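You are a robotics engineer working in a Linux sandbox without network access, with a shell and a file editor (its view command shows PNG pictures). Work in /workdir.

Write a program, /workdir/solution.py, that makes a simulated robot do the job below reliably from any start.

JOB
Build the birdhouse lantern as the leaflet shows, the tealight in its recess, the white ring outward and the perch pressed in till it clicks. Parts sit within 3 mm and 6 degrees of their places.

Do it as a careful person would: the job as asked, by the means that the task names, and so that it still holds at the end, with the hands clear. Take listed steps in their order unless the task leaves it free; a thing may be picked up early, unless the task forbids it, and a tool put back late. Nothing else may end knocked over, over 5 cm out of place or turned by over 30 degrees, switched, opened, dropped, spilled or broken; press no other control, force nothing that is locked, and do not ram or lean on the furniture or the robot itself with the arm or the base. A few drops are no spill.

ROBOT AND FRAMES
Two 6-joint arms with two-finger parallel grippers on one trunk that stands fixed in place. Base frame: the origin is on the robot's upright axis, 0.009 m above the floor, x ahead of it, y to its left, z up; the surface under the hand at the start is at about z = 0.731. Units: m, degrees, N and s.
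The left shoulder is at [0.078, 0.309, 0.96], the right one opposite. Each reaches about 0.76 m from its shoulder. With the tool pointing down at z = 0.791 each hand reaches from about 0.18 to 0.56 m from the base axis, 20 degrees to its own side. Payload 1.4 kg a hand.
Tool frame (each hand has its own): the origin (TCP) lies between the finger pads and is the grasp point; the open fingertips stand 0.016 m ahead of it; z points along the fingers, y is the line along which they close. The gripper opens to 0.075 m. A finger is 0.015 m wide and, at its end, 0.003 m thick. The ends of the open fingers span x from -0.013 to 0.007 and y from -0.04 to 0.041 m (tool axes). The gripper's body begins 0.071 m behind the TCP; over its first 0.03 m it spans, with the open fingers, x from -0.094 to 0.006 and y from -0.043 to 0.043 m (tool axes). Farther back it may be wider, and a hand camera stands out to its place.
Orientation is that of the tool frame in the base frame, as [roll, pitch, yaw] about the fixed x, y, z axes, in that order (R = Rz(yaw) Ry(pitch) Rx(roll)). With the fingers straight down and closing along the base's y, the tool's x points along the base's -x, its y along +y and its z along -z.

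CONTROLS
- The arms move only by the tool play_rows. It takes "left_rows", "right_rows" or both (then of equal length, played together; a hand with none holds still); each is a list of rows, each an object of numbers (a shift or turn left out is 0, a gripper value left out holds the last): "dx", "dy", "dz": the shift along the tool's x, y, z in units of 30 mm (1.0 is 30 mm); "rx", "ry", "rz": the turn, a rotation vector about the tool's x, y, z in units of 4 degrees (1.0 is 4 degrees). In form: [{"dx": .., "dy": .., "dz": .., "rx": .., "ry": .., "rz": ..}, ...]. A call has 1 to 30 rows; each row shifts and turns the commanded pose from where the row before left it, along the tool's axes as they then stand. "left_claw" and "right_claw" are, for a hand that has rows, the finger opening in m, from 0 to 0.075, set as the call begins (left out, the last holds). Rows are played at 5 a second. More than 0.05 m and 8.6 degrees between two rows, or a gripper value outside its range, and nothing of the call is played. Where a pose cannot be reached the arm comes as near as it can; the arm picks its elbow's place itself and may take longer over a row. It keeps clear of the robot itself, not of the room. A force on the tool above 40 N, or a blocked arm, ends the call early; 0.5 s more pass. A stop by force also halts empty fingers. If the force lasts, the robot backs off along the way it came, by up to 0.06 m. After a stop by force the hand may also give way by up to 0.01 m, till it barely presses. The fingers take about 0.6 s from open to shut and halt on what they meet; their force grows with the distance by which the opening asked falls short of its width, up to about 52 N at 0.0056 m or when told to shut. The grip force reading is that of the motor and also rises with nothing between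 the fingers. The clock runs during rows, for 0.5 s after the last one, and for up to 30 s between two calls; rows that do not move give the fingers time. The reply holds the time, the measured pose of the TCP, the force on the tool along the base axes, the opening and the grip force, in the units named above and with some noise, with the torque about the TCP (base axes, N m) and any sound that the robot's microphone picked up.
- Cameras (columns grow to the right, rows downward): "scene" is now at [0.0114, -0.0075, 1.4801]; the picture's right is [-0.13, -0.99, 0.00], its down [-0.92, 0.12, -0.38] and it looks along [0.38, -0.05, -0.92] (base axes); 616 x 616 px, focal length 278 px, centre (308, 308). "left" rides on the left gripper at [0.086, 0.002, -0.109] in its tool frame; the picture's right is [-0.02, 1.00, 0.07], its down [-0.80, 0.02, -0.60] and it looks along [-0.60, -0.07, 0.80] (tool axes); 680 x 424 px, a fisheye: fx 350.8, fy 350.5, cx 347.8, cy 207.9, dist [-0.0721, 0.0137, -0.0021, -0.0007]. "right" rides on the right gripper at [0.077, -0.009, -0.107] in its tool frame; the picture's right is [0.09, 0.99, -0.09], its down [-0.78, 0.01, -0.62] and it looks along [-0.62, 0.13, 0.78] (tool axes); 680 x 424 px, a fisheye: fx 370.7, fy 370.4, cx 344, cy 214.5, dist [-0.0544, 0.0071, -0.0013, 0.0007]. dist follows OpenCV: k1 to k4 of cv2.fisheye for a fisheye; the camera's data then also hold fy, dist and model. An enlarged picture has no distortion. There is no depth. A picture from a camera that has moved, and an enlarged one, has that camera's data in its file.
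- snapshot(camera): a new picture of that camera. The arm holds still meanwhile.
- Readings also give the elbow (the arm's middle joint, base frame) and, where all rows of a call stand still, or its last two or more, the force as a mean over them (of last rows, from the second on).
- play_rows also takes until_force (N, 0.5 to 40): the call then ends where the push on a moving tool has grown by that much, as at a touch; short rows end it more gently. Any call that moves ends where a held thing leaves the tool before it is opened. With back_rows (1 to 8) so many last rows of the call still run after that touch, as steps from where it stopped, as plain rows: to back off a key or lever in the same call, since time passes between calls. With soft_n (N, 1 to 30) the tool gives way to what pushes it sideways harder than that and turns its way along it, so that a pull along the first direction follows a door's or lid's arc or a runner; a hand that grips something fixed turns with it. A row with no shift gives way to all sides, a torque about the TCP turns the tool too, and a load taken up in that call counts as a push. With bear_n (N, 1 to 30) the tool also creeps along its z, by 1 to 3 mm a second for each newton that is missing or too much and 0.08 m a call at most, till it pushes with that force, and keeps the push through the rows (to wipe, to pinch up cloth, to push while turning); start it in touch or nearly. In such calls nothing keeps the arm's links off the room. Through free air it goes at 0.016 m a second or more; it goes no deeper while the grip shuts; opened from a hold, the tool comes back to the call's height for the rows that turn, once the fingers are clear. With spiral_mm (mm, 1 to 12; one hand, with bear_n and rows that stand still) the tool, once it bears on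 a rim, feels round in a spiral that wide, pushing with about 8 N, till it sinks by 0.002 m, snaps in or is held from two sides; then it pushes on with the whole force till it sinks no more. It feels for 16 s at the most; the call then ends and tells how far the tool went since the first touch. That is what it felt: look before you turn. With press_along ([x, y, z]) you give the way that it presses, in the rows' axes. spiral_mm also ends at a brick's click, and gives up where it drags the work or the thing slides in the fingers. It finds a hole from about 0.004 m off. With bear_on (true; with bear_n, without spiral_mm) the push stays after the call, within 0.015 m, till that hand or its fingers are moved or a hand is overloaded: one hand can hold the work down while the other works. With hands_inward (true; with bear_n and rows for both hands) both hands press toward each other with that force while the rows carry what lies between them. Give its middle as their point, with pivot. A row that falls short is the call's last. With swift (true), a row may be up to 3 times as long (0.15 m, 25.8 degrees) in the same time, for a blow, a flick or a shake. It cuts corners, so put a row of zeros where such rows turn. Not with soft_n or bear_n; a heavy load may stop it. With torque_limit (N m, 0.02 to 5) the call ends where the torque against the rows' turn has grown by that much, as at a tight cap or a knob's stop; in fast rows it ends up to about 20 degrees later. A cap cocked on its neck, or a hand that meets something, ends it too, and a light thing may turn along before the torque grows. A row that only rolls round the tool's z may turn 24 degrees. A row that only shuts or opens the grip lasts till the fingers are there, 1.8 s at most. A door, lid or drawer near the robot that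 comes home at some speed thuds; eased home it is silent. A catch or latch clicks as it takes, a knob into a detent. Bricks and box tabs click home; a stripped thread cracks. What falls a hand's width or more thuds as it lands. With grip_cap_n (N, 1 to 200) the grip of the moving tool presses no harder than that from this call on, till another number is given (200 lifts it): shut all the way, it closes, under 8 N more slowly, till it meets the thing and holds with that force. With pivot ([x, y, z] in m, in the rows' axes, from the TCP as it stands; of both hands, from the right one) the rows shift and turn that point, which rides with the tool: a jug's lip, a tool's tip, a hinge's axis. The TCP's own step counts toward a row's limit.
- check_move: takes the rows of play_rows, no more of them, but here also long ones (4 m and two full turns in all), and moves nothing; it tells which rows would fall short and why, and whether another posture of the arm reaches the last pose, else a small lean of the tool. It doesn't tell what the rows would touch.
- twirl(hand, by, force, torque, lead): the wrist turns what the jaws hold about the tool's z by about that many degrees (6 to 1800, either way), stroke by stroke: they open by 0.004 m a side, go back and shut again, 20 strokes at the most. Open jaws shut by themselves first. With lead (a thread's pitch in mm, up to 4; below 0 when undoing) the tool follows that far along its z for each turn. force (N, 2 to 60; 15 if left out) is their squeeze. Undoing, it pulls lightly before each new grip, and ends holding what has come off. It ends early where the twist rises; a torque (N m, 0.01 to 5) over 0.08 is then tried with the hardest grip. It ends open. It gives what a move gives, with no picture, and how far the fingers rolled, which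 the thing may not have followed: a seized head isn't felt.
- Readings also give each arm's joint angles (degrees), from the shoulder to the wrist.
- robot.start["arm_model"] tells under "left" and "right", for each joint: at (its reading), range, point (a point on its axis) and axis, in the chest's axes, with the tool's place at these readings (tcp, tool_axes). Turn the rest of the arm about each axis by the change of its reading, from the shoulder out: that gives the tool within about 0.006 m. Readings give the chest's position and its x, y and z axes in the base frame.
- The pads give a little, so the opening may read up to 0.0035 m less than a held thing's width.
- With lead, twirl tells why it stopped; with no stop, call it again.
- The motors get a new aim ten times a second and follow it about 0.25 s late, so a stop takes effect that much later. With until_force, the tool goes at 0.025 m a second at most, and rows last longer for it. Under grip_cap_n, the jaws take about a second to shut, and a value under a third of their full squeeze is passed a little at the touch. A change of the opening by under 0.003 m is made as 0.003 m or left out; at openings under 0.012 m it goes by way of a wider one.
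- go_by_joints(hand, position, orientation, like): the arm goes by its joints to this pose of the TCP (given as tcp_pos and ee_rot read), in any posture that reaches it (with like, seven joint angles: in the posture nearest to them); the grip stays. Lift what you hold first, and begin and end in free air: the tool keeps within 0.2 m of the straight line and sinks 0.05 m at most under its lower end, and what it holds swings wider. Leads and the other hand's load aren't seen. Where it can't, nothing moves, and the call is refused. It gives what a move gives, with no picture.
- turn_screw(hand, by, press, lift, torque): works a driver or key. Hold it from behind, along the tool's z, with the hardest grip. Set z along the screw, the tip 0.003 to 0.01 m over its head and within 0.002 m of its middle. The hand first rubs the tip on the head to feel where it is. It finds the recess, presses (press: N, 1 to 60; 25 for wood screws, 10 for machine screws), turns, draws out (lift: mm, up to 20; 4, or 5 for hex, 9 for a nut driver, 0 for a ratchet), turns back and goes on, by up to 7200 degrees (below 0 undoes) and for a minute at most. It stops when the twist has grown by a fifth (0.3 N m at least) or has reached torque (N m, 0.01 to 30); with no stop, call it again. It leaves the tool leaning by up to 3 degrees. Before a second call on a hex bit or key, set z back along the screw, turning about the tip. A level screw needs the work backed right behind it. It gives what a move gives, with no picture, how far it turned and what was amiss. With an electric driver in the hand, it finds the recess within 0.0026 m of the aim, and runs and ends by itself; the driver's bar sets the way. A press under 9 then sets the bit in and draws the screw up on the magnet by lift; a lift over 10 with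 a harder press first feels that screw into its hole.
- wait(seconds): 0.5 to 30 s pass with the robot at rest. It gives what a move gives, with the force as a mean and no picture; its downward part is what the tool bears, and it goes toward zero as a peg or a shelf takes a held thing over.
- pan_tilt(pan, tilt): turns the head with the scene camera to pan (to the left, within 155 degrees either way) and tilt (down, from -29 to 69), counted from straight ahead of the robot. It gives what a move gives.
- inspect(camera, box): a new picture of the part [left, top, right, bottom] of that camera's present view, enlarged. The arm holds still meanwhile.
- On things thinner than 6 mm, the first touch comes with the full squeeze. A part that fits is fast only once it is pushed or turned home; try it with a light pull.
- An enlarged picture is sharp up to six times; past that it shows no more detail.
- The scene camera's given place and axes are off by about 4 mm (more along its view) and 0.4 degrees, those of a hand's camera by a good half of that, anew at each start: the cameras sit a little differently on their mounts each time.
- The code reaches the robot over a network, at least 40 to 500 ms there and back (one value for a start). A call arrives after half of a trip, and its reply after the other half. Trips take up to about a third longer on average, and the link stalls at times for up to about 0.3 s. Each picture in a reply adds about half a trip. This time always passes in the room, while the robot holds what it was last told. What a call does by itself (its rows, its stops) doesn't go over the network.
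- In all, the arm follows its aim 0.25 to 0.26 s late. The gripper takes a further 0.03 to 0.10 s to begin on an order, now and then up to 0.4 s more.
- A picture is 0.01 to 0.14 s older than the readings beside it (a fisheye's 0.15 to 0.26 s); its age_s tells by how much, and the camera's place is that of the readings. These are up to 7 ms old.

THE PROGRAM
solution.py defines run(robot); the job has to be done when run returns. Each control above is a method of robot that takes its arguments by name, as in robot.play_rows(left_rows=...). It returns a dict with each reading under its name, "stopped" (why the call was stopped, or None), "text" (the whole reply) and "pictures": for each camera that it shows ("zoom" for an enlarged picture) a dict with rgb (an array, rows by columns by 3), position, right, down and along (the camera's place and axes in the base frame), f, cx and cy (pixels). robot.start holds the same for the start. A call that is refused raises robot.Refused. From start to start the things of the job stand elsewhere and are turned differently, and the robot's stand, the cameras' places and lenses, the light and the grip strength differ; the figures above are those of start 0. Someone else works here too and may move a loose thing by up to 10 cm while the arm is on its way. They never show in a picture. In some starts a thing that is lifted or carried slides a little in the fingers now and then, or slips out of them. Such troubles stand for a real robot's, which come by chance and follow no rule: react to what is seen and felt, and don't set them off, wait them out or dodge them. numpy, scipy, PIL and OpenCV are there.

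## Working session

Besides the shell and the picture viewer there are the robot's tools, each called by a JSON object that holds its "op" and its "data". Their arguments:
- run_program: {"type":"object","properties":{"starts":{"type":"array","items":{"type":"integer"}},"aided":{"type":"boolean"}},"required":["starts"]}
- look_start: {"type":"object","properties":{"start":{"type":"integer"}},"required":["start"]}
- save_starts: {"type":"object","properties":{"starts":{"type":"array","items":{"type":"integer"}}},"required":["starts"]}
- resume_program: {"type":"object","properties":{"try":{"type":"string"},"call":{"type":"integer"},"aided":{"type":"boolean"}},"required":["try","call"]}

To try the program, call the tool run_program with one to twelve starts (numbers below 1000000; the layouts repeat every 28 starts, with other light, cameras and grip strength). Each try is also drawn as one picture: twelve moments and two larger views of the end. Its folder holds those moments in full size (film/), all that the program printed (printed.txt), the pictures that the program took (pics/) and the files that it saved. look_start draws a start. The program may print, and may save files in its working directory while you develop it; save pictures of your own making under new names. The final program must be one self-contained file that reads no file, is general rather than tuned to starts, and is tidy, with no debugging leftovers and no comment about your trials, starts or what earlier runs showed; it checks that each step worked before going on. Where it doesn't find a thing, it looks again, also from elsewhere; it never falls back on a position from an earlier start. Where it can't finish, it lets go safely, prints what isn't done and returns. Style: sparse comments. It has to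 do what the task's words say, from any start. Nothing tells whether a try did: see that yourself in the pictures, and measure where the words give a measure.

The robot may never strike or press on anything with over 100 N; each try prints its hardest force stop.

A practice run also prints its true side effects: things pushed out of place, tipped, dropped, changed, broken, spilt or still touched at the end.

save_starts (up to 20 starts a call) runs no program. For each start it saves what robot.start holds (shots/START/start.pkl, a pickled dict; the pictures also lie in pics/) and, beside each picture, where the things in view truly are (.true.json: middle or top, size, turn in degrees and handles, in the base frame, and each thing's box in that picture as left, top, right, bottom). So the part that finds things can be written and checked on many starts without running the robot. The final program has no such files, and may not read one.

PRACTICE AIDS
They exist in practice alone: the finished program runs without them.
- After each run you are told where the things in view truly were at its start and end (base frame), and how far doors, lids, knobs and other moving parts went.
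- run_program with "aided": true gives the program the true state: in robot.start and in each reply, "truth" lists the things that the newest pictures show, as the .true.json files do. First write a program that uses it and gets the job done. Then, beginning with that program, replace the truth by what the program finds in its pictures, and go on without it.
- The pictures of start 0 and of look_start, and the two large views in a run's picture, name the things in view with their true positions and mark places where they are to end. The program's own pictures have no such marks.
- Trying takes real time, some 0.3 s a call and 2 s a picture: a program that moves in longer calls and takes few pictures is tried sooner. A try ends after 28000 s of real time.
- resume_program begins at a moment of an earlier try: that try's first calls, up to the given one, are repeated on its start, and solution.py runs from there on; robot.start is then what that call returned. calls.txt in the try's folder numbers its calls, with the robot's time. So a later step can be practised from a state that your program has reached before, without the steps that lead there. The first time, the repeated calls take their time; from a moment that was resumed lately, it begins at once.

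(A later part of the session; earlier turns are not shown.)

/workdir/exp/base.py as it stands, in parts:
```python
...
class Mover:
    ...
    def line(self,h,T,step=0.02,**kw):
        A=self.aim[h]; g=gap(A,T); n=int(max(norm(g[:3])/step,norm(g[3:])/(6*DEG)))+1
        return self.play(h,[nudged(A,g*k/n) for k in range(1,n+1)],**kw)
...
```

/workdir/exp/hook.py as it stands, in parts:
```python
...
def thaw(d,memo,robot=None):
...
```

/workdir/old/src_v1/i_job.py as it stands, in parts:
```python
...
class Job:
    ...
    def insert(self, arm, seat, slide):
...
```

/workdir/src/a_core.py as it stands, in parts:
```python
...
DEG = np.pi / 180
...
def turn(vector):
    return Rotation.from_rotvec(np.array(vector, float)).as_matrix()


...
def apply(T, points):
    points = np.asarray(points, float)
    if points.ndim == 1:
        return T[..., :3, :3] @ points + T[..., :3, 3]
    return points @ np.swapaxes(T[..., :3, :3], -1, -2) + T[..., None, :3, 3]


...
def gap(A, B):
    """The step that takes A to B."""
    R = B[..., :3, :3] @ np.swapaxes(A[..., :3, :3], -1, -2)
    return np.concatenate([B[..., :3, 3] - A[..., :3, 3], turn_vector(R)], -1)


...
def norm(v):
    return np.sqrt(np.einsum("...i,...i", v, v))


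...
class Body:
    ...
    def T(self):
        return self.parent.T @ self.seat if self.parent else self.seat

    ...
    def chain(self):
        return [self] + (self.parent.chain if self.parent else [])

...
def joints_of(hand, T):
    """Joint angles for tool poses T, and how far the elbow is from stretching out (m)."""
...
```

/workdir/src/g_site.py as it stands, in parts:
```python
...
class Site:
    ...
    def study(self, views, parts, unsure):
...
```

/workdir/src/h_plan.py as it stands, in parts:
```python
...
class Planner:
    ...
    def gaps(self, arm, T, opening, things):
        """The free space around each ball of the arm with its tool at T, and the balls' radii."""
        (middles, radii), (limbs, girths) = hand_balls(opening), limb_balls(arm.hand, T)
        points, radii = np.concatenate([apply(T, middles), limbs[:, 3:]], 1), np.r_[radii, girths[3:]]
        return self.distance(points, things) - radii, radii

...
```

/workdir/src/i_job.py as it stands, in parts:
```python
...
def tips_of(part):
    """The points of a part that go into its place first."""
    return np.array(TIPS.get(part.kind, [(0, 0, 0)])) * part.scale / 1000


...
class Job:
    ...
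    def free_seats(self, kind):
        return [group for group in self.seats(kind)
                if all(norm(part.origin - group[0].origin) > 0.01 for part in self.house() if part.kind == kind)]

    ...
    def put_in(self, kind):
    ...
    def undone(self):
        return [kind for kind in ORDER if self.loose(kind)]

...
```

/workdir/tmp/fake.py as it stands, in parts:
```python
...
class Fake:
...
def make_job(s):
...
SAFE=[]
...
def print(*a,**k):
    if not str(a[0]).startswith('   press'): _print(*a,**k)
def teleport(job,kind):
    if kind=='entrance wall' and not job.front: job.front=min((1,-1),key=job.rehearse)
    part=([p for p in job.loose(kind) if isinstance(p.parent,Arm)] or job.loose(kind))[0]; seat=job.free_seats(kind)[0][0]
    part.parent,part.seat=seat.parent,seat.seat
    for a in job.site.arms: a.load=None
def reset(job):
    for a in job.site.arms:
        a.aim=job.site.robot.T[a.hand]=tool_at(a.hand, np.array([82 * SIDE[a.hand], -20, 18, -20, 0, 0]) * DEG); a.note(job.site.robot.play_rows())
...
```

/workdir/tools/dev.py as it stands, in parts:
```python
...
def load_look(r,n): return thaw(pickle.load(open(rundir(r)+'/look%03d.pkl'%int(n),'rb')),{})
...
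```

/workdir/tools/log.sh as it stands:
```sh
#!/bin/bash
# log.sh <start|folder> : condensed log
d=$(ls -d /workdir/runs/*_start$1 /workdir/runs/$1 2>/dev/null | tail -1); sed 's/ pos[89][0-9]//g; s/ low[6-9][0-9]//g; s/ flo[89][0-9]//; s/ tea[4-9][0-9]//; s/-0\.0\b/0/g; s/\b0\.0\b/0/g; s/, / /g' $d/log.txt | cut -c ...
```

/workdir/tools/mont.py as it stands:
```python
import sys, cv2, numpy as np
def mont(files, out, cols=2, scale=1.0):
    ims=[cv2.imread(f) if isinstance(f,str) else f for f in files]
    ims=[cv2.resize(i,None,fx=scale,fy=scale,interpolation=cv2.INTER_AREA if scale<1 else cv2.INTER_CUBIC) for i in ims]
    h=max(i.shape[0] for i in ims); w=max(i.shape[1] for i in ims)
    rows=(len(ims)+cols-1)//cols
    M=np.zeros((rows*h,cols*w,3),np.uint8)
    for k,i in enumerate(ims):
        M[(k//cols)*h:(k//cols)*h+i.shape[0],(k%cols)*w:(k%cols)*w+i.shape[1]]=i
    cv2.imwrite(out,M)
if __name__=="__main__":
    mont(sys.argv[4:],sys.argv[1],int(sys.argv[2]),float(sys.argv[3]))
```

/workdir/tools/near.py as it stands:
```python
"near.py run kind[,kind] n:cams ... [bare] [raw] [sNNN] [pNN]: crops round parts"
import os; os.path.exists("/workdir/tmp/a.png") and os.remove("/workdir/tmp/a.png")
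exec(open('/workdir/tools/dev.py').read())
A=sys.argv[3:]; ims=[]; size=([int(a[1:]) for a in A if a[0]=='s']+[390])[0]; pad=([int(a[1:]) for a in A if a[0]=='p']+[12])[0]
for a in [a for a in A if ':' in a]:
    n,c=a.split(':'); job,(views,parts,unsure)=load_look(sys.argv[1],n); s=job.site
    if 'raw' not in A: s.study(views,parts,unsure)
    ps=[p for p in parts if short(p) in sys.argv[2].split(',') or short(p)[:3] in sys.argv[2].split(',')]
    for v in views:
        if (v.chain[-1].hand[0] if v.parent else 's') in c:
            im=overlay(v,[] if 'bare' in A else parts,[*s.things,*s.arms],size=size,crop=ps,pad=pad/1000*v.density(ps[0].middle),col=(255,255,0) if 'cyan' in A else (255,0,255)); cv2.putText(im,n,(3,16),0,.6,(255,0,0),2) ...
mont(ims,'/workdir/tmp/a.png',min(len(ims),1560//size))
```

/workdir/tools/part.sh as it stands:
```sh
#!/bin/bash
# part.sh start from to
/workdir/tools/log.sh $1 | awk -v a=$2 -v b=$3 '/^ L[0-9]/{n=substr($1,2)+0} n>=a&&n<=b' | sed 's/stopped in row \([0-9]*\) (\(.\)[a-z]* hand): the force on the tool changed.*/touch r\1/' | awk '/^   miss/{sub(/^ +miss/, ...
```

View /workdir/tmp/a.png

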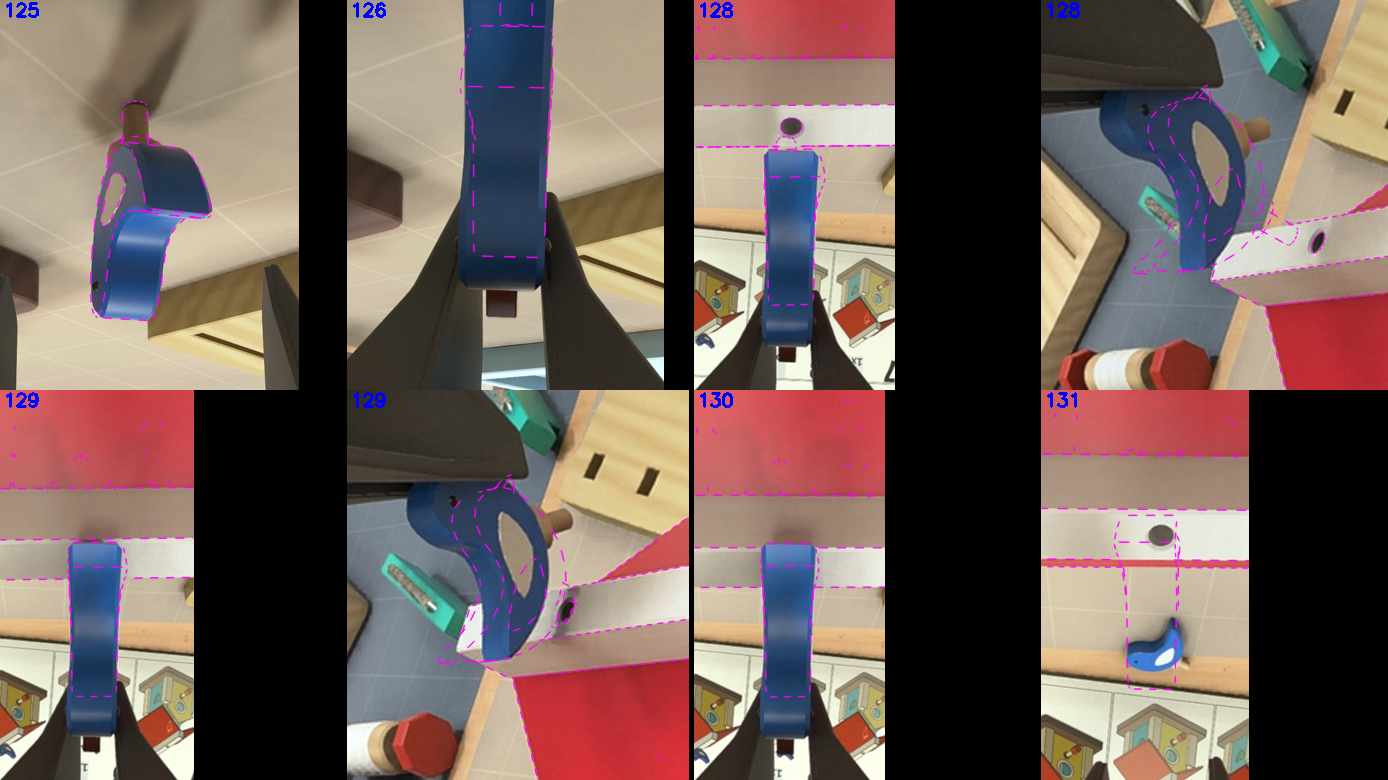

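```bash
cd /workdir && tools/part.sh 035_start4 27 51 | sed -E 's/ (flo|tea|pos)[0-9]+//g' | cut -c1-170; python3 tools/near.py 035_start4 'pos*' 30:lr 34:lr 40:lr 49:lr s390 p8
```

```text
 L27 c142 l pos*89 pos*[-2.2 -0.7 -0.5|0.7 -0.1 0.1]
 L28 c146 slr pos*94 l[1.3 -0.1 -1.1|0.4 -0.8 0.1] pos*[0.7 0.4 -1.0|-0.2 0.1 -0.3] M [1.2 -1.3 23.2] [0.1 -0.9 0.5] [0 3 0]
 L29 c151 slr pos*92 pos*[0.1 0.2 0|0 0.3 0.1] M [-0.5 0.5 4.0] [0.6 0 -0.1] [-2 5 -1]
  !c158 touch r6
 L30 c160 lr pos*95 pos*[0.4 -0.1 -0.1|-0.4 0.4 -0.2] M [0.5 0.6 -0.4] [0.3 -0.4 0.3] [-1 0 1]
 L31 c166 slr pos*95 pos*[-0.5 -0.1 0.5|0.2 -1.0 0.3] M [-1.0 1.2 3.2] [-0.5 0.3 -0.4] [1 -5 -1]
  !c173 touch r5
 L32 c175 lr pos*95 pos*[1.0 0.2 -0.4|-0.3 1.2 -0.1] M [2.6 0.4 0.3] [1.0 -0.7 0.4] [1 -2 2]
 L33 c181 slr pos*97 l[-1.6 -0.8 0.3|-0.1 0.2 -0.2] pos*[-1.1 0.1 0.2|0.1 -1.3 0.1] M [-1.7 -2.4 5.9] [-1.5 0.4 -0.4] [-1 2 -1]
  !c188 touch r7
 L34 c190 lr pos*94 pos*[0.5 -0.2 -0.3|-0.2 1.1 0] M [0.4 0.7 -0.4] [1.0 -0.2 0.3] [-1 1 1]
 L35 c196 slr pos*94 pos*[-0.1 0.4 -0.3|0.1 -0.9 0.1] M [-1.3 -1.0 5.1] [-1.1 0.3 -0.3] [2 -4 0]
  !c203 touch r4
 L36 c205 lr pos*94 pos*[-0.1 -0.1 0.1|-0.1 0.8 -0.1] M [1.3 2.1 0.4] [1.1 -0.3 0.4] [0 1 0]
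 L37 c211 slr pos*96 pos*[-0.2 0 0.2|0.2 -1.1 0] M [-0.7 -1.6 6.1] [-1.4 0.4 0] [-1 2 0]
  !c218 touch r6
 L38 c220 lr pos*93 pos*[0.7 -0.1 -0.2|-0.3 1.3 0.1] M [0.4 1.9 0.3] [1.7 -0.3 0.2] [0 -1 2]
 L39 c225 slr pos*95 pos*[-0.3 -0.4 0.1|0.3 -1.1 0.2] M [-2.1 -1.6 4.3] [-1.2 0.3 -0.4] [2 -5 -1]
  !c232 touch r8
 L40 c234 lr pos*94 pos*[-0.2 0.9 0.2|-0.3 0.8 -0.2] M [0.2 0.5 -2.1] [0.7 -0.1 0.4] [-1 1 -1]
 L41 c239 slr pos*96 pos*[-0.5 -0.5 -0.1|0.3 -1.2 0] M [-0.5 0 4.7] [-0.9 0.3 -0.1] [2 -5 -1]
  !c246 touch r5
 L42 c248 lr pos*93 pos*[0.6 0.2 -0.2|-0.2 0.9 -0.1] M [0.9 2.2 0.4] [1.2 -0.5 0.2] [0 -1 2]
 L43 c254 slr pos*97 pos*[-0.6 -0.1 0.1|0.1 -0.8 0.1] M [-3.0 0.1 4.3] [-0.8 0.5 -0.4] [2 -4 0]
  !c261 touch r5
 L44 c263 lr pos*95 pos*[0.3 0.3 -0.4|-0.2 0.8 0] M [1.5 3.5 0.4] [1.2 -0.6 0.1] [-1 4 -1]
 L45 c269 slr pos*96 pos*[-0.3 -0.6 0.4|0.4 -0.9 0.1] M [-1.3 -0.8 4.2] [-1.0 0.6 -0.3] [1 -4 0]
  !c274 touch r5
 L46 c276 lr pos*95 pos*[0.4 0.5 0|-0.4 1.1 -0.3] M [1.3 0.9 0.4] [1.5 -0.4 0.6] [-2 3 -1]
Setback: the post does not go in
PLAN c288 t562 cpu52 post 0 left [[0 3.0 62.0]] pitch 22 10 skew 0 slide 0 [-47. -40.]
 L47 c294 slr pos*92 l[-1.1 -0.8 1.3|-0.2 0.1 -0.2] r[0.2 -1.2 0.9|-0.1 -0.3 -0.3] flo[-1.0 0.1 0.9|0 0 0] pos*[-0.4 -0.2 -0.2|0.2 -1.1 0.1] M [1.7 -1.1 24.9] [-1.4 0.3 0
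 L48 c300 slr pos*95 l[0.2 1.2 -0.9|0.2 0.1 0.1] pos*[-0.2 -0.2 0.1|0 -0.1 0.1] M [1.1 2.5 2.6] [0.5 -0.1 -0.1] [1 -4 0]
  !c307 touch r7
 L49 c309 lr pos*95 pos*[0.6 0.5 -0.2|-0.4 0.9 -0.1] M [0.3 -0.2 -4.4] [0.7 -0.4 0.1] [0 1 0]
 L50 c312 lr pos*94 pos*[0 0.1 0.3|-0.1 0.3 0] M [0.1 0.8 -10.5] [0.6 -0.5 0.3] [1 -5 4]
 L51 c316 lr pos[-0.2 0.1 -0.1|-0.1 -0.1 0.1]
PLAN c316 t618 cpu55 post 0 left [[0 0 66.0]] pitch 20 20 skew 0 slide 0 [ 47. -40.]
```

View /workdir/tmp/a.png

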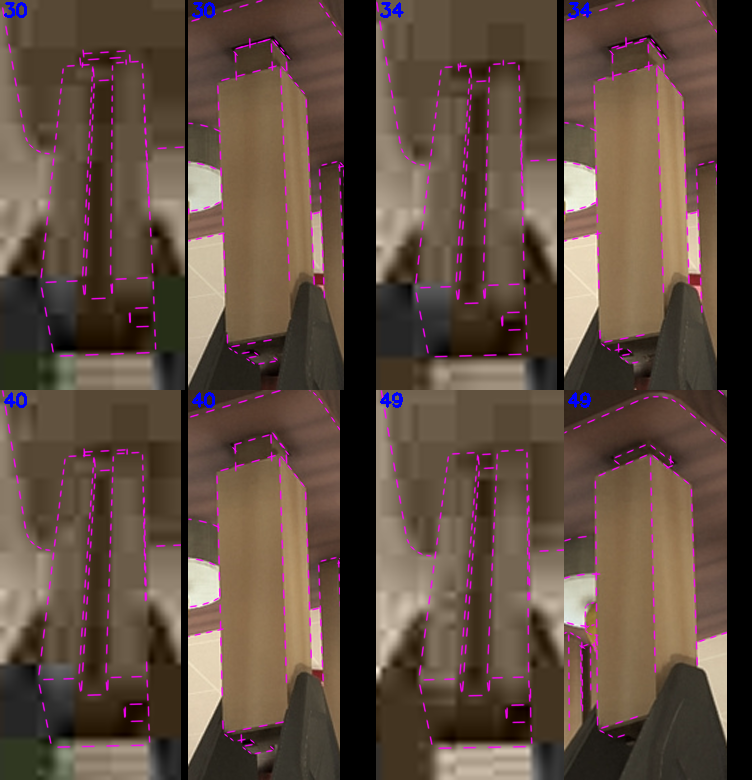

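```bash
cd /workdir && cat > tmp/x.py <<'EOF'
exec(open('/workdir/tools/dev.py').read())
np.set_printoptions(precision=2)
last=0
for n in range(28,51):
    d=pickle.load(open('/workdir/runs/035_start4/look%03d.pkl'%n,'rb')); a=d[0]['site']['arms'][0]
    qa,qr=joints_of('left',a['aim'])[0],joints_of('left',a['read'])[0]
    print(n,(qa-qr)/DEG,(qr-last)/DEG,[(v['dist'] is None,v['size'].tolist(),int(v['f'][0])) for v in d[1][0]] if n<31 else ''); last=qr
EOF
python3 tmp/x.py; ls runs/037_start8 runs/036_start8 | grep -v look; cat exp/t2.py | head -50; grep -l fisheye runs/035_start4/pics/*zoom*.json | wc -l;  ls runs/035_start4/pics/*zoom*.json | wc -l
```

```text
28 [ 0.15  0.15  0.05 -0.08  0.07 -0.06] [-58.8   45.69 -24.38 -34.64  -3.4  -18.95] [(True, [616, 616], 1813), (True, [680, 680], 401), (True, [680, 680], 944)]
29 [ 0.24  0.04 -0.08 -0.29 -0.44 -0.3 ] [ 0.42  0.85  2.89 -3.36 -1.11 -0.72] [(True, [616, 616], 1813), (True, [680, 680], 211), (True, [680, 680], 944)]
30 [0. 0. 0. 0. 0. 0.] [ 0.15 -0.71  2.21 -2.25 -0.28  0.02] [(True, [680, 680], 158), (True, [680, 680], 944)]
31 [ 0.01 -1.04  1.54 -1.32 -0.26  0.11] [ 0.16 -0.21 -0.65  1.12 -0.43 -0.37] 
32 [0. 0. 0. 0. 0. 0.] [-0.17  1.02 -1.05  0.19  0.74  0.54] 
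33 [-0.03  0.18 -0.59  0.29  0.37 -0.36] [ 0.27 -1.56  1.55 -0.93 -1.23 -0.47] 
34 [0. 0. 0. 0. 0. 0.] [-0.11  1.85 -1.8   1.28  0.74  0.48] 
35 [ 0.15 -0.47  0.22 -0.25 -0.42 -0.36] [ 0.17 -1.8   1.88 -1.28 -0.79 -0.45] 
36 [0. 0. 0. 0. 0. 0.] [-0.09  1.44 -1.44  1.18  0.87  0.38] 
37 [ 0.05  0.02 -0.29  0.26  0.17 -0.53] [ 0.   -1.38  1.09 -0.89 -0.85 -0.29] 
38 [0. 0. 0. 0. 0. 0.] [-0.26  2.15 -2.46  2.    0.91  0.21] 
39 [ 0.08 -0.64  0.49 -0.41 -0.26 -0.14] [ 0.25 -1.91  2.4  -2.09 -0.88 -0.2 ] 
40 [0. 0. 0. 0. 0. 0.] [ 0.01  1.47 -1.1   0.71  0.54  0.48] 
41 [ 0.15 -0.45  0.64 -0.68 -0.61 -0.49] [ 0.09 -1.05  0.22  0.4  -0.28 -0.44] 
42 [0. 0. 0. 0. 0. 0.] [-0.39  1.36 -1.36  1.    0.77  0.3 ] 
43 [ 0.01  0.22 -0.46  0.29  0.11  0.22] [ 0.22 -1.36  1.49 -1.02 -1.08 -0.43] 
44 [0. 0. 0. 0. 0. 0.] [-0.02  1.21 -1.08  0.84  1.17  0.23] 
45 [-0.1   0.16 -0.39  0.38  0.2  -0.26] [ 0.19 -1.01  0.76 -0.81 -1.2  -0.19] 
46 [0. 0. 0. 0. 0. 0.] [-0.41  1.74 -2.16  1.52  1.08  0.51] 
47 [-0.2   0.15  0.08 -0.12 -0.08 -0.25] [ 0.68 -2.99 -0.18  1.68 -0.89 -0.44] 
48 [-0.08  0.17 -0.56  0.45 -0.1   0.06] [-0.54  2.49  0.46 -1.37  0.92  0.01] 
49 [0. 0. 0. 0. 0. 0.] [-0.1   0.3   1.16 -1.97 -0.35  0.24] 
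50 [ 0.04  0.01  0.06 -0.27 -0.44 -0.35] [ 0.25 -0.42  2.2  -2.13 -0.22  0.08] 
runs/036_start8:
calls.txt
end.pkl
film
film.png
fine.pkl
log.txt
pics
press.pkl
printed.txt
solution.py

runs/037_start8:
calls.txt
end.pkl
film
film.png
log.txt
pics
press.pkl
printed.txt
solution.py

def trial(job,a,seat,style):
    p=a.load; tips=apply(p.seat,tips_of(p)); depth=depth_of(seat)
    def left(): return (apply(p.T,tips_of(p))-apply(seat.T,tips_of(p))).mean(0)*1000-Z*depth*1000
    a.steer(tool_for(p,seat,depth+0.005),tips); job.watch(a,seat)
    if style==0:
        a.steer(tool_for(p,seat,depth+0.0015),tips,0.0003,6); b=left()
        a.move(tool_for(p,seat,depth-0.007),0.0012,until_force=7)
    else:
        T=tool_for(p,seat,depth+0.003); leads=[]
        for k in range(3):
            leads.append(gap(a.read,a.aim)); A=nudged(a.setting(T),np.mean(leads,0)); a.play([A,A])
        leads.append(gap(a.read,a.aim)); A=nudged(a.setting(T),np.mean(leads,0)); b=left()
        k=np.arange(28); r=(0,0,0.0015,0.003)[style]*np.sin(k*0.9)*np.clip((k-4)/12,0,1)*(k<24)
        z=-np.interp(k,[0,3,23,27],[0.0005,0.0025,0.006,0.01])
        a.play(shifted(A,np.c_[r*np.cos(k*0.33),r*np.sin(k*0.33),z]),until_force=10)
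    e=left(); print('T',style,b.round(1),e.round(1)); a.move(shifted(a.T,Z*(0.004-e[2]/1000)),0.004)
def run(robot):
    hooks(); job=resumed(robot,'035_start8/look050.pkl'); LOG['calls']=280; a,b=job.site.arms
    try:
        seat=job.free_seats('post')[0][0]; job.watch(a,seat,True)
        for k in range(32): trial(job,a,seat,k%4)
    except Exception: oops()
    dump_end(job)
0
326
```

```bash
cd /workdir && cat > tmp/x.py <<'EOF'
exec(open('/workdir/tools/dev.py').read())
np.set_printoptions(precision=1)
for n in (29,30,31,32,35,36,37,38):
  o=[]
  for cams,loose in (('slr',0),('lr',0),('sr',0),('slr',1)):
    job,(views,parts,unsure)=load_look('035_start4',n); s=job.site; a=s.arms[0]; p=a.load
    views=[v for v in views if (v.chain[-1].hand[0] if v.parent else 's') in cams]
    seat=min((g[0] for g in job.free_seats('post')),key=lambda q:norm(q.origin-p.origin))
    if loose:
        k=s.errors.columns['left'][16:19]; s.errors.covariance[k,k]+=25
    s.study(views,parts,unsure)
    o.append('%s%s%s%s'%(cams,(apply(p.T,tips_of(p))-apply(seat.T,tips_of(p)))[0]*1000,gap(seat.T,p.T)[3:5]/DEG,gap(a.read,a.T)[3:5]/DEG))
  print(n,*o)
print(a.T,joints_of('left',a.read)[0]/DEG)
EOF
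python3 tmp/x.py
```

```text
29 slr[-0.6  0.2 14.3][ 0.3 -0.1][3.9 0.6] lr[-0.7  0.4 14.2][ 0.7 -0.1][3.9 0.5] sr[-0.6  0.4 14.2][0.3 0.1][3.8 0.6] slr[-0.6  0.2 14.3][ 0.3 -0.1][3.9 0.6]
30 slr[ 0.1 -1.  10.3][-2.  -0.2][4.  0.5] lr[ 0.1 -1.  10.3][-2.  -0.2][4.  0.5] sr[ 0.1 -0.5 10.7][ 0.7 -0.4][4.  0.6] slr[ 0.1 -1.  10.3][-2.  -0.2][4.  0.4]
31 slr[-1.3  1.1 13.5][-0.1  0.2][4.1 0.5] lr[-1.4  1.2 13.5][0.3 0.2][4.1 0.4] sr[-1.3  1.1 13.4][-0.4  0.3][4.  0.5] slr[-1.3  1.1 13.5][-0.1  0.2][4.1 0.5]
32 slr[ 2.4  0.9 10.8][ 1.2 -0.4][4.1 0.3] lr[ 2.4  0.9 10.8][ 1.2 -0.4][4.1 0.3] sr[ 2.2 -0.3 11.5][ 1.3 -0.5][4.1 0.5] slr[ 2.4  1.  10.8][ 1.2 -0.4][4.1 0.3]
35 slr[-1.  -1.4 15.3][-1.5 -0. ][4.1 0.7] lr[-1.  -1.  15.4][-0.1 -0.1][4.1 0.5] sr[-1.1 -1.3 15.3][-1.5  0.1][4.1 0.7] slr[-1.  -1.2 15.2][-1.  0.][4.1 0.6]
36 slr[ 0.9  3.6 10.1][ 1.  -0.1][4.1 0.4] lr[ 0.9  3.6 10.1][ 1.  -0.1][4.1 0.4] sr[ 0.6  1.8 11.2][ 1.4 -0.1][4.1 0.5] slr[ 0.9  3.6 10.2][ 1.  -0.1][4.1 0.3]
37 slr[-0.3 -1.8 16.5][-1.3  0.1][4.1 0.5] lr[-0.4 -1.8 16.5][-1.5  0.1][4.2 0.5] sr[-0.3 -1.8 16.6][-1.5  0.2][4.2 0.5] slr[-0.3 -1.8 16.5][-1.4  0.1][4.1 0.6]
38 slr[ 0.1  3.2 10.6][2.5 0. ][4.1 0.4] lr[ 0.1  3.2 10.6][2.5 0. ][4.1 0.4] sr[-0.2  1.4 10.9][1.6 0.1][4.  0.5] slr[ 0.1  3.3 10.5][2.5 0. ][4.1 0.3]
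[[-0.2  1.   0.   0.3]
 [ 1.   0.2 -0.2 -0.1]
 [-0.2  0.  -1.   0.8]
 [ 0.   0.   0.   1. ]] [-58.3  47.3 -22.2 -37.6  -4.8 -19.6]
```

```bash
cd /workdir && tail -22 runs/036_start8/solution.py; python3 - <<'EOF'
import pickle
d=pickle.load(open('/workdir/runs/036_start8/fine.pkl','rb')); print(len(d),[type(x) for x in d[0]])
s=pickle.load(open('/workdir/shots/0/start.pkl','rb')); print({k:v for k,v in s.items() if k.startswith('left')})
EOF
```

```text
    try: job.build()
    except Exception: oops()
    print('UNDONE',job.undone()); dump_end(job)

def run(robot):
    hooks(); job=resumed(robot,'035_start8/look050.pkl'); LOG['calls']=280; a,b=job.site.arms; p=a.load; s=job.site; D=[]
    try:
        seat=job.free_seats('post')[0][0]; job.watch(a,seat,True); rng=np.random.default_rng(0); q0=joints_of(a.hand,a.aim)[0]; dq=np.zeros(6)
        for k in range(70):
            dq=0.8*dq+rng.normal(size=6)*np.array([.15,.15,.15,.3,.3,.4])*DEG
            T=tool_at(a.hand,q0+dq); a.play([T,T]); D.append((a.aim,a.read))
            if k%10==9:
                for _ in range(2): a.play([T,T]); D.append((a.aim,a.read))
        pickle.dump(D,open('fine.pkl','wb'))
        for off in ((1.5,0,0),(0,-2,0),(-1,1,0)):
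            tips=apply(p.seat,tips_of(p)); a.steer(tool_for(p,seat,0.016),tips); job.watch(a,seat)
            a.steer(shifted(tool_for(p,seat,0.0125),np.array(off)/1000),tips); t0=a.play([a.aim])['time']
            r=a.play([a.aim]*3,bear_n=6,spiral_mm=3,press_along=[float(v) for v in -a.read[2,:3]]); print('spiral',r['time']-t0); a.aim=a.read
            job.watch(a,seat)
            a.move(shifted(a.T,Z*0.016),0.004)
    except Exception: oops()
    dump_end(job)
84 [<class 'numpy.ndarray'>, <class 'numpy.ndarray'>]
{'left_tcp_pos': [0.2831, 0.4291, 1.001], 'left_ee_rot': [179.5, 0.0, -179.8], 'left_wrist_force': [0.6, 0.7, -0.6], 'left_wrist_torque': [-0.01, -0.01, -0.01], 'left_grip_width': 0.075, 'left_grasp_force': 0.1, 'left_joint angles': [-25.6, 5.4, 0.0, 94.2, 80.2, 90.4, -25.4], 'left_elbow': [0.1001, 0.3191, 1.223]}
```

```bash
cd /workdir && cat > tmp/x.py <<'EOF'
exec(open('/workdir/tools/dev.py').read())
D=np.array(pickle.load(open('/workdir/runs/036_start8/fine.pkl','rb')))
C,Q=joints_of('left',D[:,0])[0]/DEG,joints_of('left',D[:,1])[0]/DEG
print(Q[0]); ims=[]
for j in range(6):
    im=np.full((260,260,3),255,np.uint8); x=C[1:,j]-Q[:-1,j]; y=Q[1:,j]-Q[:-1,j]
    cv2.line(im,(0,130),(260,130),(200,200,200));cv2.line(im,(130,0),(130,260),(200,200,200));cv2.line(im,(0,260),(260,0),(200,200,200))
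    for a,b in zip(x,y): cv2.circle(im,(int(130+a*110),int(130-b*110)),2,(0,0,200),-1)
    cv2.putText(im,'J%d'%(j+1),(3,16),0,.6,(255,0,0),2); ims.append(im); print(j+1,(C-Q)[:,j].mean().round(2),(C-Q)[:,j].std().round(2))
mont(ims,'/workdir/tmp/a.png',6)
EOF
python3 tmp/x.py
```

```text
[-28.7034  62.1886 -43.4278 -41.0278 -48.2483 -63.5118]
1 -0.02 0.05
2 -0.33 0.2
3 0.24 0.52
4 -0.16 0.41
5 0.07 0.2
6 0.21 0.22
```

View /workdir/tmp/a.png

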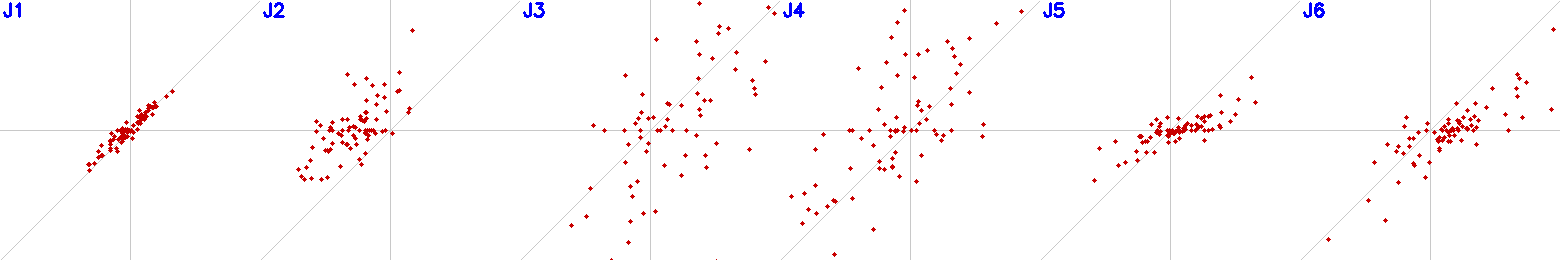

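```bash
cd /workdir && cat > tmp/x.py <<'EOF'
exec(open('/workdir/tools/dev.py').read())
D=np.array(pickle.load(open('/workdir/runs/036_start8/fine.pkl','rb')))
C,Q=joints_of('left',D[:,0])[0]/DEG,joints_of('left',D[:,1])[0]/DEG
F=turn(Z*Q[0,0]*DEG); c=gap(D[0,0],D[:,0]); q=gap(D[0,0],D[:,1])
S=[('rad',c[:,:3]@F[:,0]*1000,q[:,:3]@F[:,0]*1000,12),('z',c[:,2]*1000,q[:,2]*1000,9),('pitch',C[:,1:4].sum(1),Q[:,1:4].sum(1),45),('J2',C[:,1],Q[:,1],55),('J3',C[:,2],Q[:,2],45)]
im=np.full((140*len(S),1300,3),255,np.uint8)
for j,(n,a,b,k) in enumerate(S):
    for v,col in ((a,(255,0,0)),(b,(0,0,255))):
        P=np.c_[np.arange(len(v))*15+30,70+140*j-(v-a.mean())*k].astype(np.int32); cv2.polylines(im,[P],False,col,1,cv2.LINE_AA)
        for p in P: cv2.circle(im,tuple(map(int,p)),2,col,-1)
    cv2.putText(im,n,(3,140*j+16),0,.6,(0,0,0),1)
cv2.imwrite('/workdir/tmp/a.png',im)
EOF
python3 tmp/x.py
```

```text
(no output)
```

View /workdir/tmp/a.png

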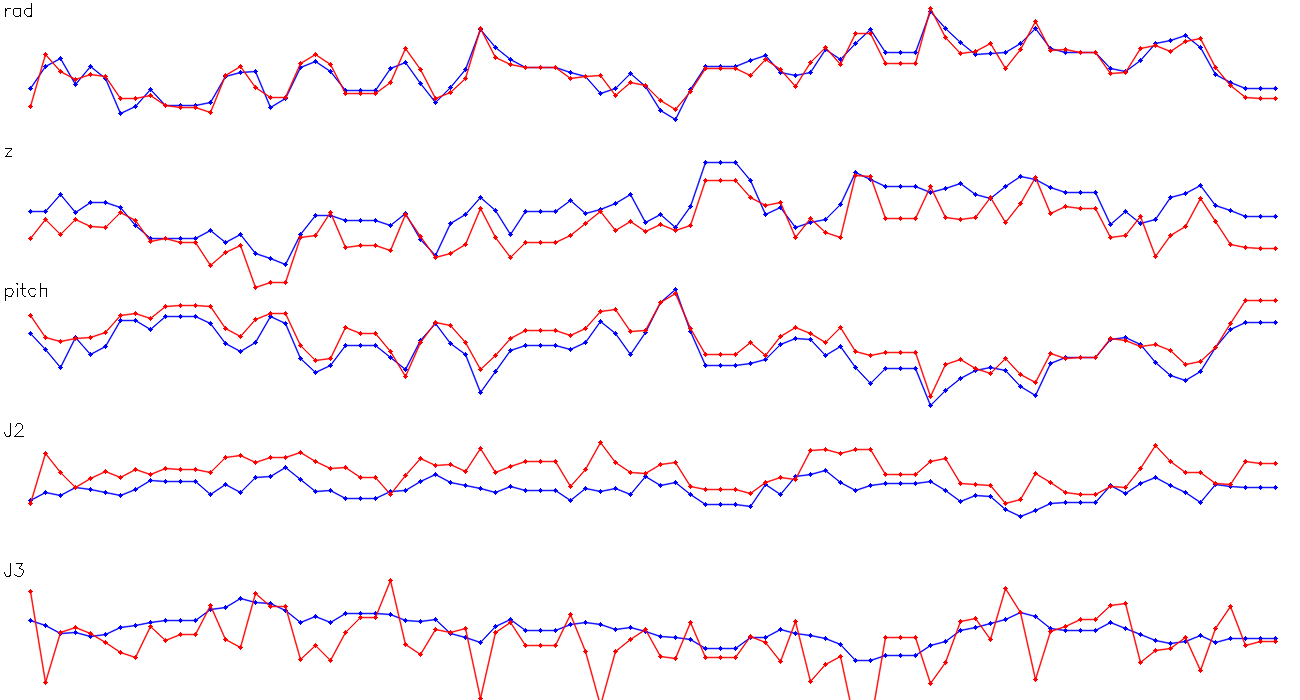

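```bash
cd /workdir && cat > tmp/x.py <<'EOF'
exec(open('/workdir/tools/dev.py').read())
np.set_printoptions(precision=2)
D=np.array(pickle.load(open('/workdir/runs/036_start8/fine.pkl','rb')))
C,Q=joints_of('left',D[:,0])[0]/DEG,joints_of('left',D[:,1])[0]/DEG
dC=np.diff(C,axis=0); E=Q-C; k=np.flatnonzero(abs(dC).sum(1)>1e-6)[1:]
for j in range(6):
    A=np.c_[dC[k],E[k],np.ones(len(k))]; w=np.linalg.lstsq(A,E[k+1,j],rcond=None)[0]; print(j+1,w[:6],w[6:12],'sd %.2f -> %.2f'%(E[:,j].std(),(A@w-E[k+1,j]).std()))
for i in range(26,40): print(dC[i-1,1:5],(Q[i]-Q[i-1])[1:5],E[i,1:5])
EOF
python3 tmp/x.py
```

```text
1 [-0.09  0.01 -0.03  0.   -0.    0.01] [ 0.56 -0.08 -0.04 -0.04  0.01 -0.01] sd 0.05 -> 0.04
2 [ 0.15 -0.55 -0.27 -0.05 -0.05  0.02] [0.06 0.12 0.06 0.18 0.19 0.18] sd 0.20 -> 0.16
3 [-0.6   0.35  0.63  0.15  0.14 -0.19] [ 1.74  0.12 -0.17 -0.28 -0.37  0.05] sd 0.52 -> 0.49
4 [ 0.42 -0.22 -0.48 -0.32 -0.14  0.1 ] [-0.95 -0.05  0.23  0.46  0.34 -0.12] sd 0.41 -> 0.38
5 [-0.11  0.07  0.06  0.01 -0.63  0.01] [ 0.36  0.19  0.03 -0.02  0.64  0.02] sd 0.20 -> 0.08
6 [-0.1   0.01  0.18 -0.01 -0.03 -0.39] [-0.04  0.06 -0.01  0.04 -0.15  0.57] sd 0.22 -> 0.15
[ 0.17 -0.02  0.5   0.49] [ 0.31 -0.23  0.67  0.  ] [ 0.43 -0.74  0.26 -0.38]
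[0.12 0.04 0.21 0.08] [-0.13  0.55  0.02  0.31] [ 0.17 -0.22  0.07 -0.15]
[-0.14 -0.31  0.01 -0.29] [ 0.02 -0.07 -0.01 -0.21] [ 0.34  0.02  0.05 -0.07]
[-0.05 -0.09 -0.11  0.01] [-0.13  0.1  -0.34  0.1 ] [ 0.25  0.21 -0.18  0.03]
[-0.07 -0.12 -0.66  0.16] [ 0.41 -1.57  0.56 -0.  ] [ 0.73 -1.24  1.03 -0.14]
[-0.07  0.35  0.18  0.  ] [-0.43  1.48 -0.76  0.04] [ 0.38 -0.12  0.09 -0.1 ]
[0.12 0.17 0.17 0.25] [ 0.1   0.22  0.06 -0.01] [ 0.36 -0.06 -0.03 -0.36]
[-0.07 -0.24  0.43 -0.65] [ 0.09 -0.51  0.6  -0.28] [ 0.52 -0.33  0.14  0.02]
[0. 0. 0. 0.] [0. 0. 0. 0.] [ 0.52 -0.33  0.14  0.02]
[0. 0. 0. 0.] [0. 0. 0. 0.] [ 0.52 -0.33  0.14  0.02]
[-0.19  0.12 -0.02 -0.07] [-0.44  0.68 -0.34  0.03] [ 0.27  0.24 -0.18  0.13]
[ 0.21  0.05 -0.1  -0.51] [ 0.29 -0.84  0.68 -0.17] [ 0.34 -0.65  0.6   0.48]
[-0.04 -0.05  0.56 -0.21] [ 0.5  -1.2   1.09 -0.46] [ 0.89 -1.8   1.14  0.23]
[ 0.06 -0.1  -0.23 -0.27] [-0.36  1.2  -0.8  -0.1 ] [ 0.47 -0.5   0.57  0.39]
```

```bash
cd /workdir && python3 - <<'EOF'
import sys; sys.path.insert(0,'tools')
import cv2
from mont import mont
ims=[]
for s in (4,11,15,18,22,26):
    im=cv2.imread(f'shots/{s}/pics/000_scene.png')[150:420,110:510]; im=cv2.resize(im,None,fx=1.3,fy=1.3,interpolation=cv2.INTER_CUBIC); cv2.putText(im,str(s),(3,16),0,.6,(255,0,0),2); ims.append(im)
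mont(ims,'tmp/a.png',3)
EOF
```

```text
(no output)
```

View /workdir/tmp/a.png

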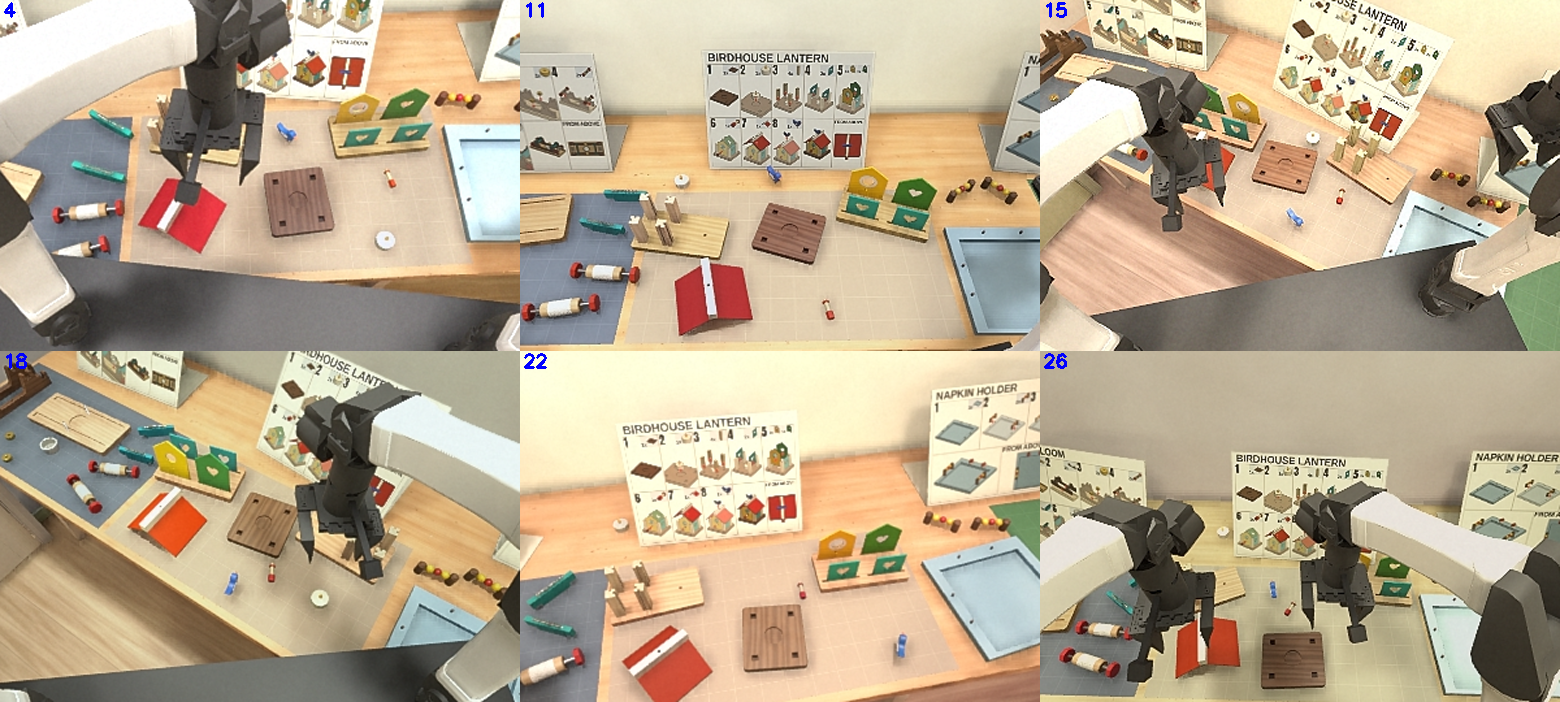

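```bash
cd /workdir && cp -r src old/src_v3 && cat > tmp/x.py <<'EOF'
__name__='x'; exec(open('/workdir/tmp/fake.py').read())
old=Planner.route
def route(s,arm,T):
    try: return old(s,arm,T)
    except Trouble:
        print([f.name for f in traceback.extract_stack()[-5:-1]],arm.hand,'best',np.sort(SAFE)[-3:]*1000)
        for nm,P in (('from',arm.T),('to',T)):
            th=[t for t in s.site.things if t is not arm.load]+[arm.other]
            print(' ',nm,P[:3,3],(joints_of(arm.hand,P)[0]/DEG).round(),sorted((round(float(s.gaps(arm,P[None],arm.opening,[t])[0].min()*1000)),getattr(t,'kind','arm')) for t in th)[:3])
        print('  other',arm.other.origin,(joints_of(arm.other.hand,arm.other.T)[0]/DEG).round()); raise
Planner.route=route
for s,k in ((10,'entrance wall'),(11,'perch')):
    job=make_job(s); reset(job)
    while job.undone()[0]!=k: teleport(job,job.undone()[0])
    try: job.put_in(k)
    except Trouble as e: print(s,e)
job,_=thaw(pickle.load(open('runs/035_start8/job883.pkl','rb')),{},Fake(8)); W['job']=job
for a in job.site.arms: job.site.robot.T[a.hand]=a.aim
try: job.put_in('perch')
except Trouble as e: print(e)
EOF
python3 tmp/x.py
```

```text
['put_in', 'enter', 'make_way', 'travel'] left best [-23.5089 -23.5089 -23.5065]
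  from [0.3655 0.0289 1.03  ] [ -32.   -2.   66. -154.   -8.   90.] [(7, 'entrance wall'), (42, 'arm'), (42, 'bird')]
  to [0.38 0.3  0.92] [ 20.   1.  36. -54. -53. -70.] [(42, 'arm'), (42, 'bird'), (42, 'entrance wall')]
  other [ 0.4318 -0.0307  1.03  ] [  21.   12.   49. -152.   29.  -90.]
10 no clear way for the left hand
['put_in', 'press', 'make_way', 'travel'] right best [-23.743  -23.7408 -23.7408]
  from [ 0.3127 -0.0416  0.9754] [  20.    0.   49. -103.   55.  -59.] [(30, 'arm'), (35, 'perch'), (42, 'bird')]
  to [ 0.23 -0.3   0.92] [-51. -12.  56. -23.  64.  81.] [(-22, 'plate'), (42, 'arm'), (42, 'bird')]
  other [0.2925 0.0183 0.9614] [-57. -12.  43. -80.  24.  45.]
11 no clear way for the right hand
['put_in', 'press', 'make_way', 'travel'] left best [-25.9831 -25.9831 -25.9831]
  from [0.38 0.3  0.98] [ 11.   5.  11. -23. -35. -77.] [(42, 'arm'), (42, 'bird'), (42, 'entrance wall')]
  to [0.23 0.3  0.92] [ 50. -29.  63. -25. -64. -99.] [(-30, 'plate'), (42, 'arm'), (42, 'bird')]
  other [ 0.3455 -0.0875  0.7756] [ 43.  31.  26. -56.   0. 107.]
no clear way for the left hand
```

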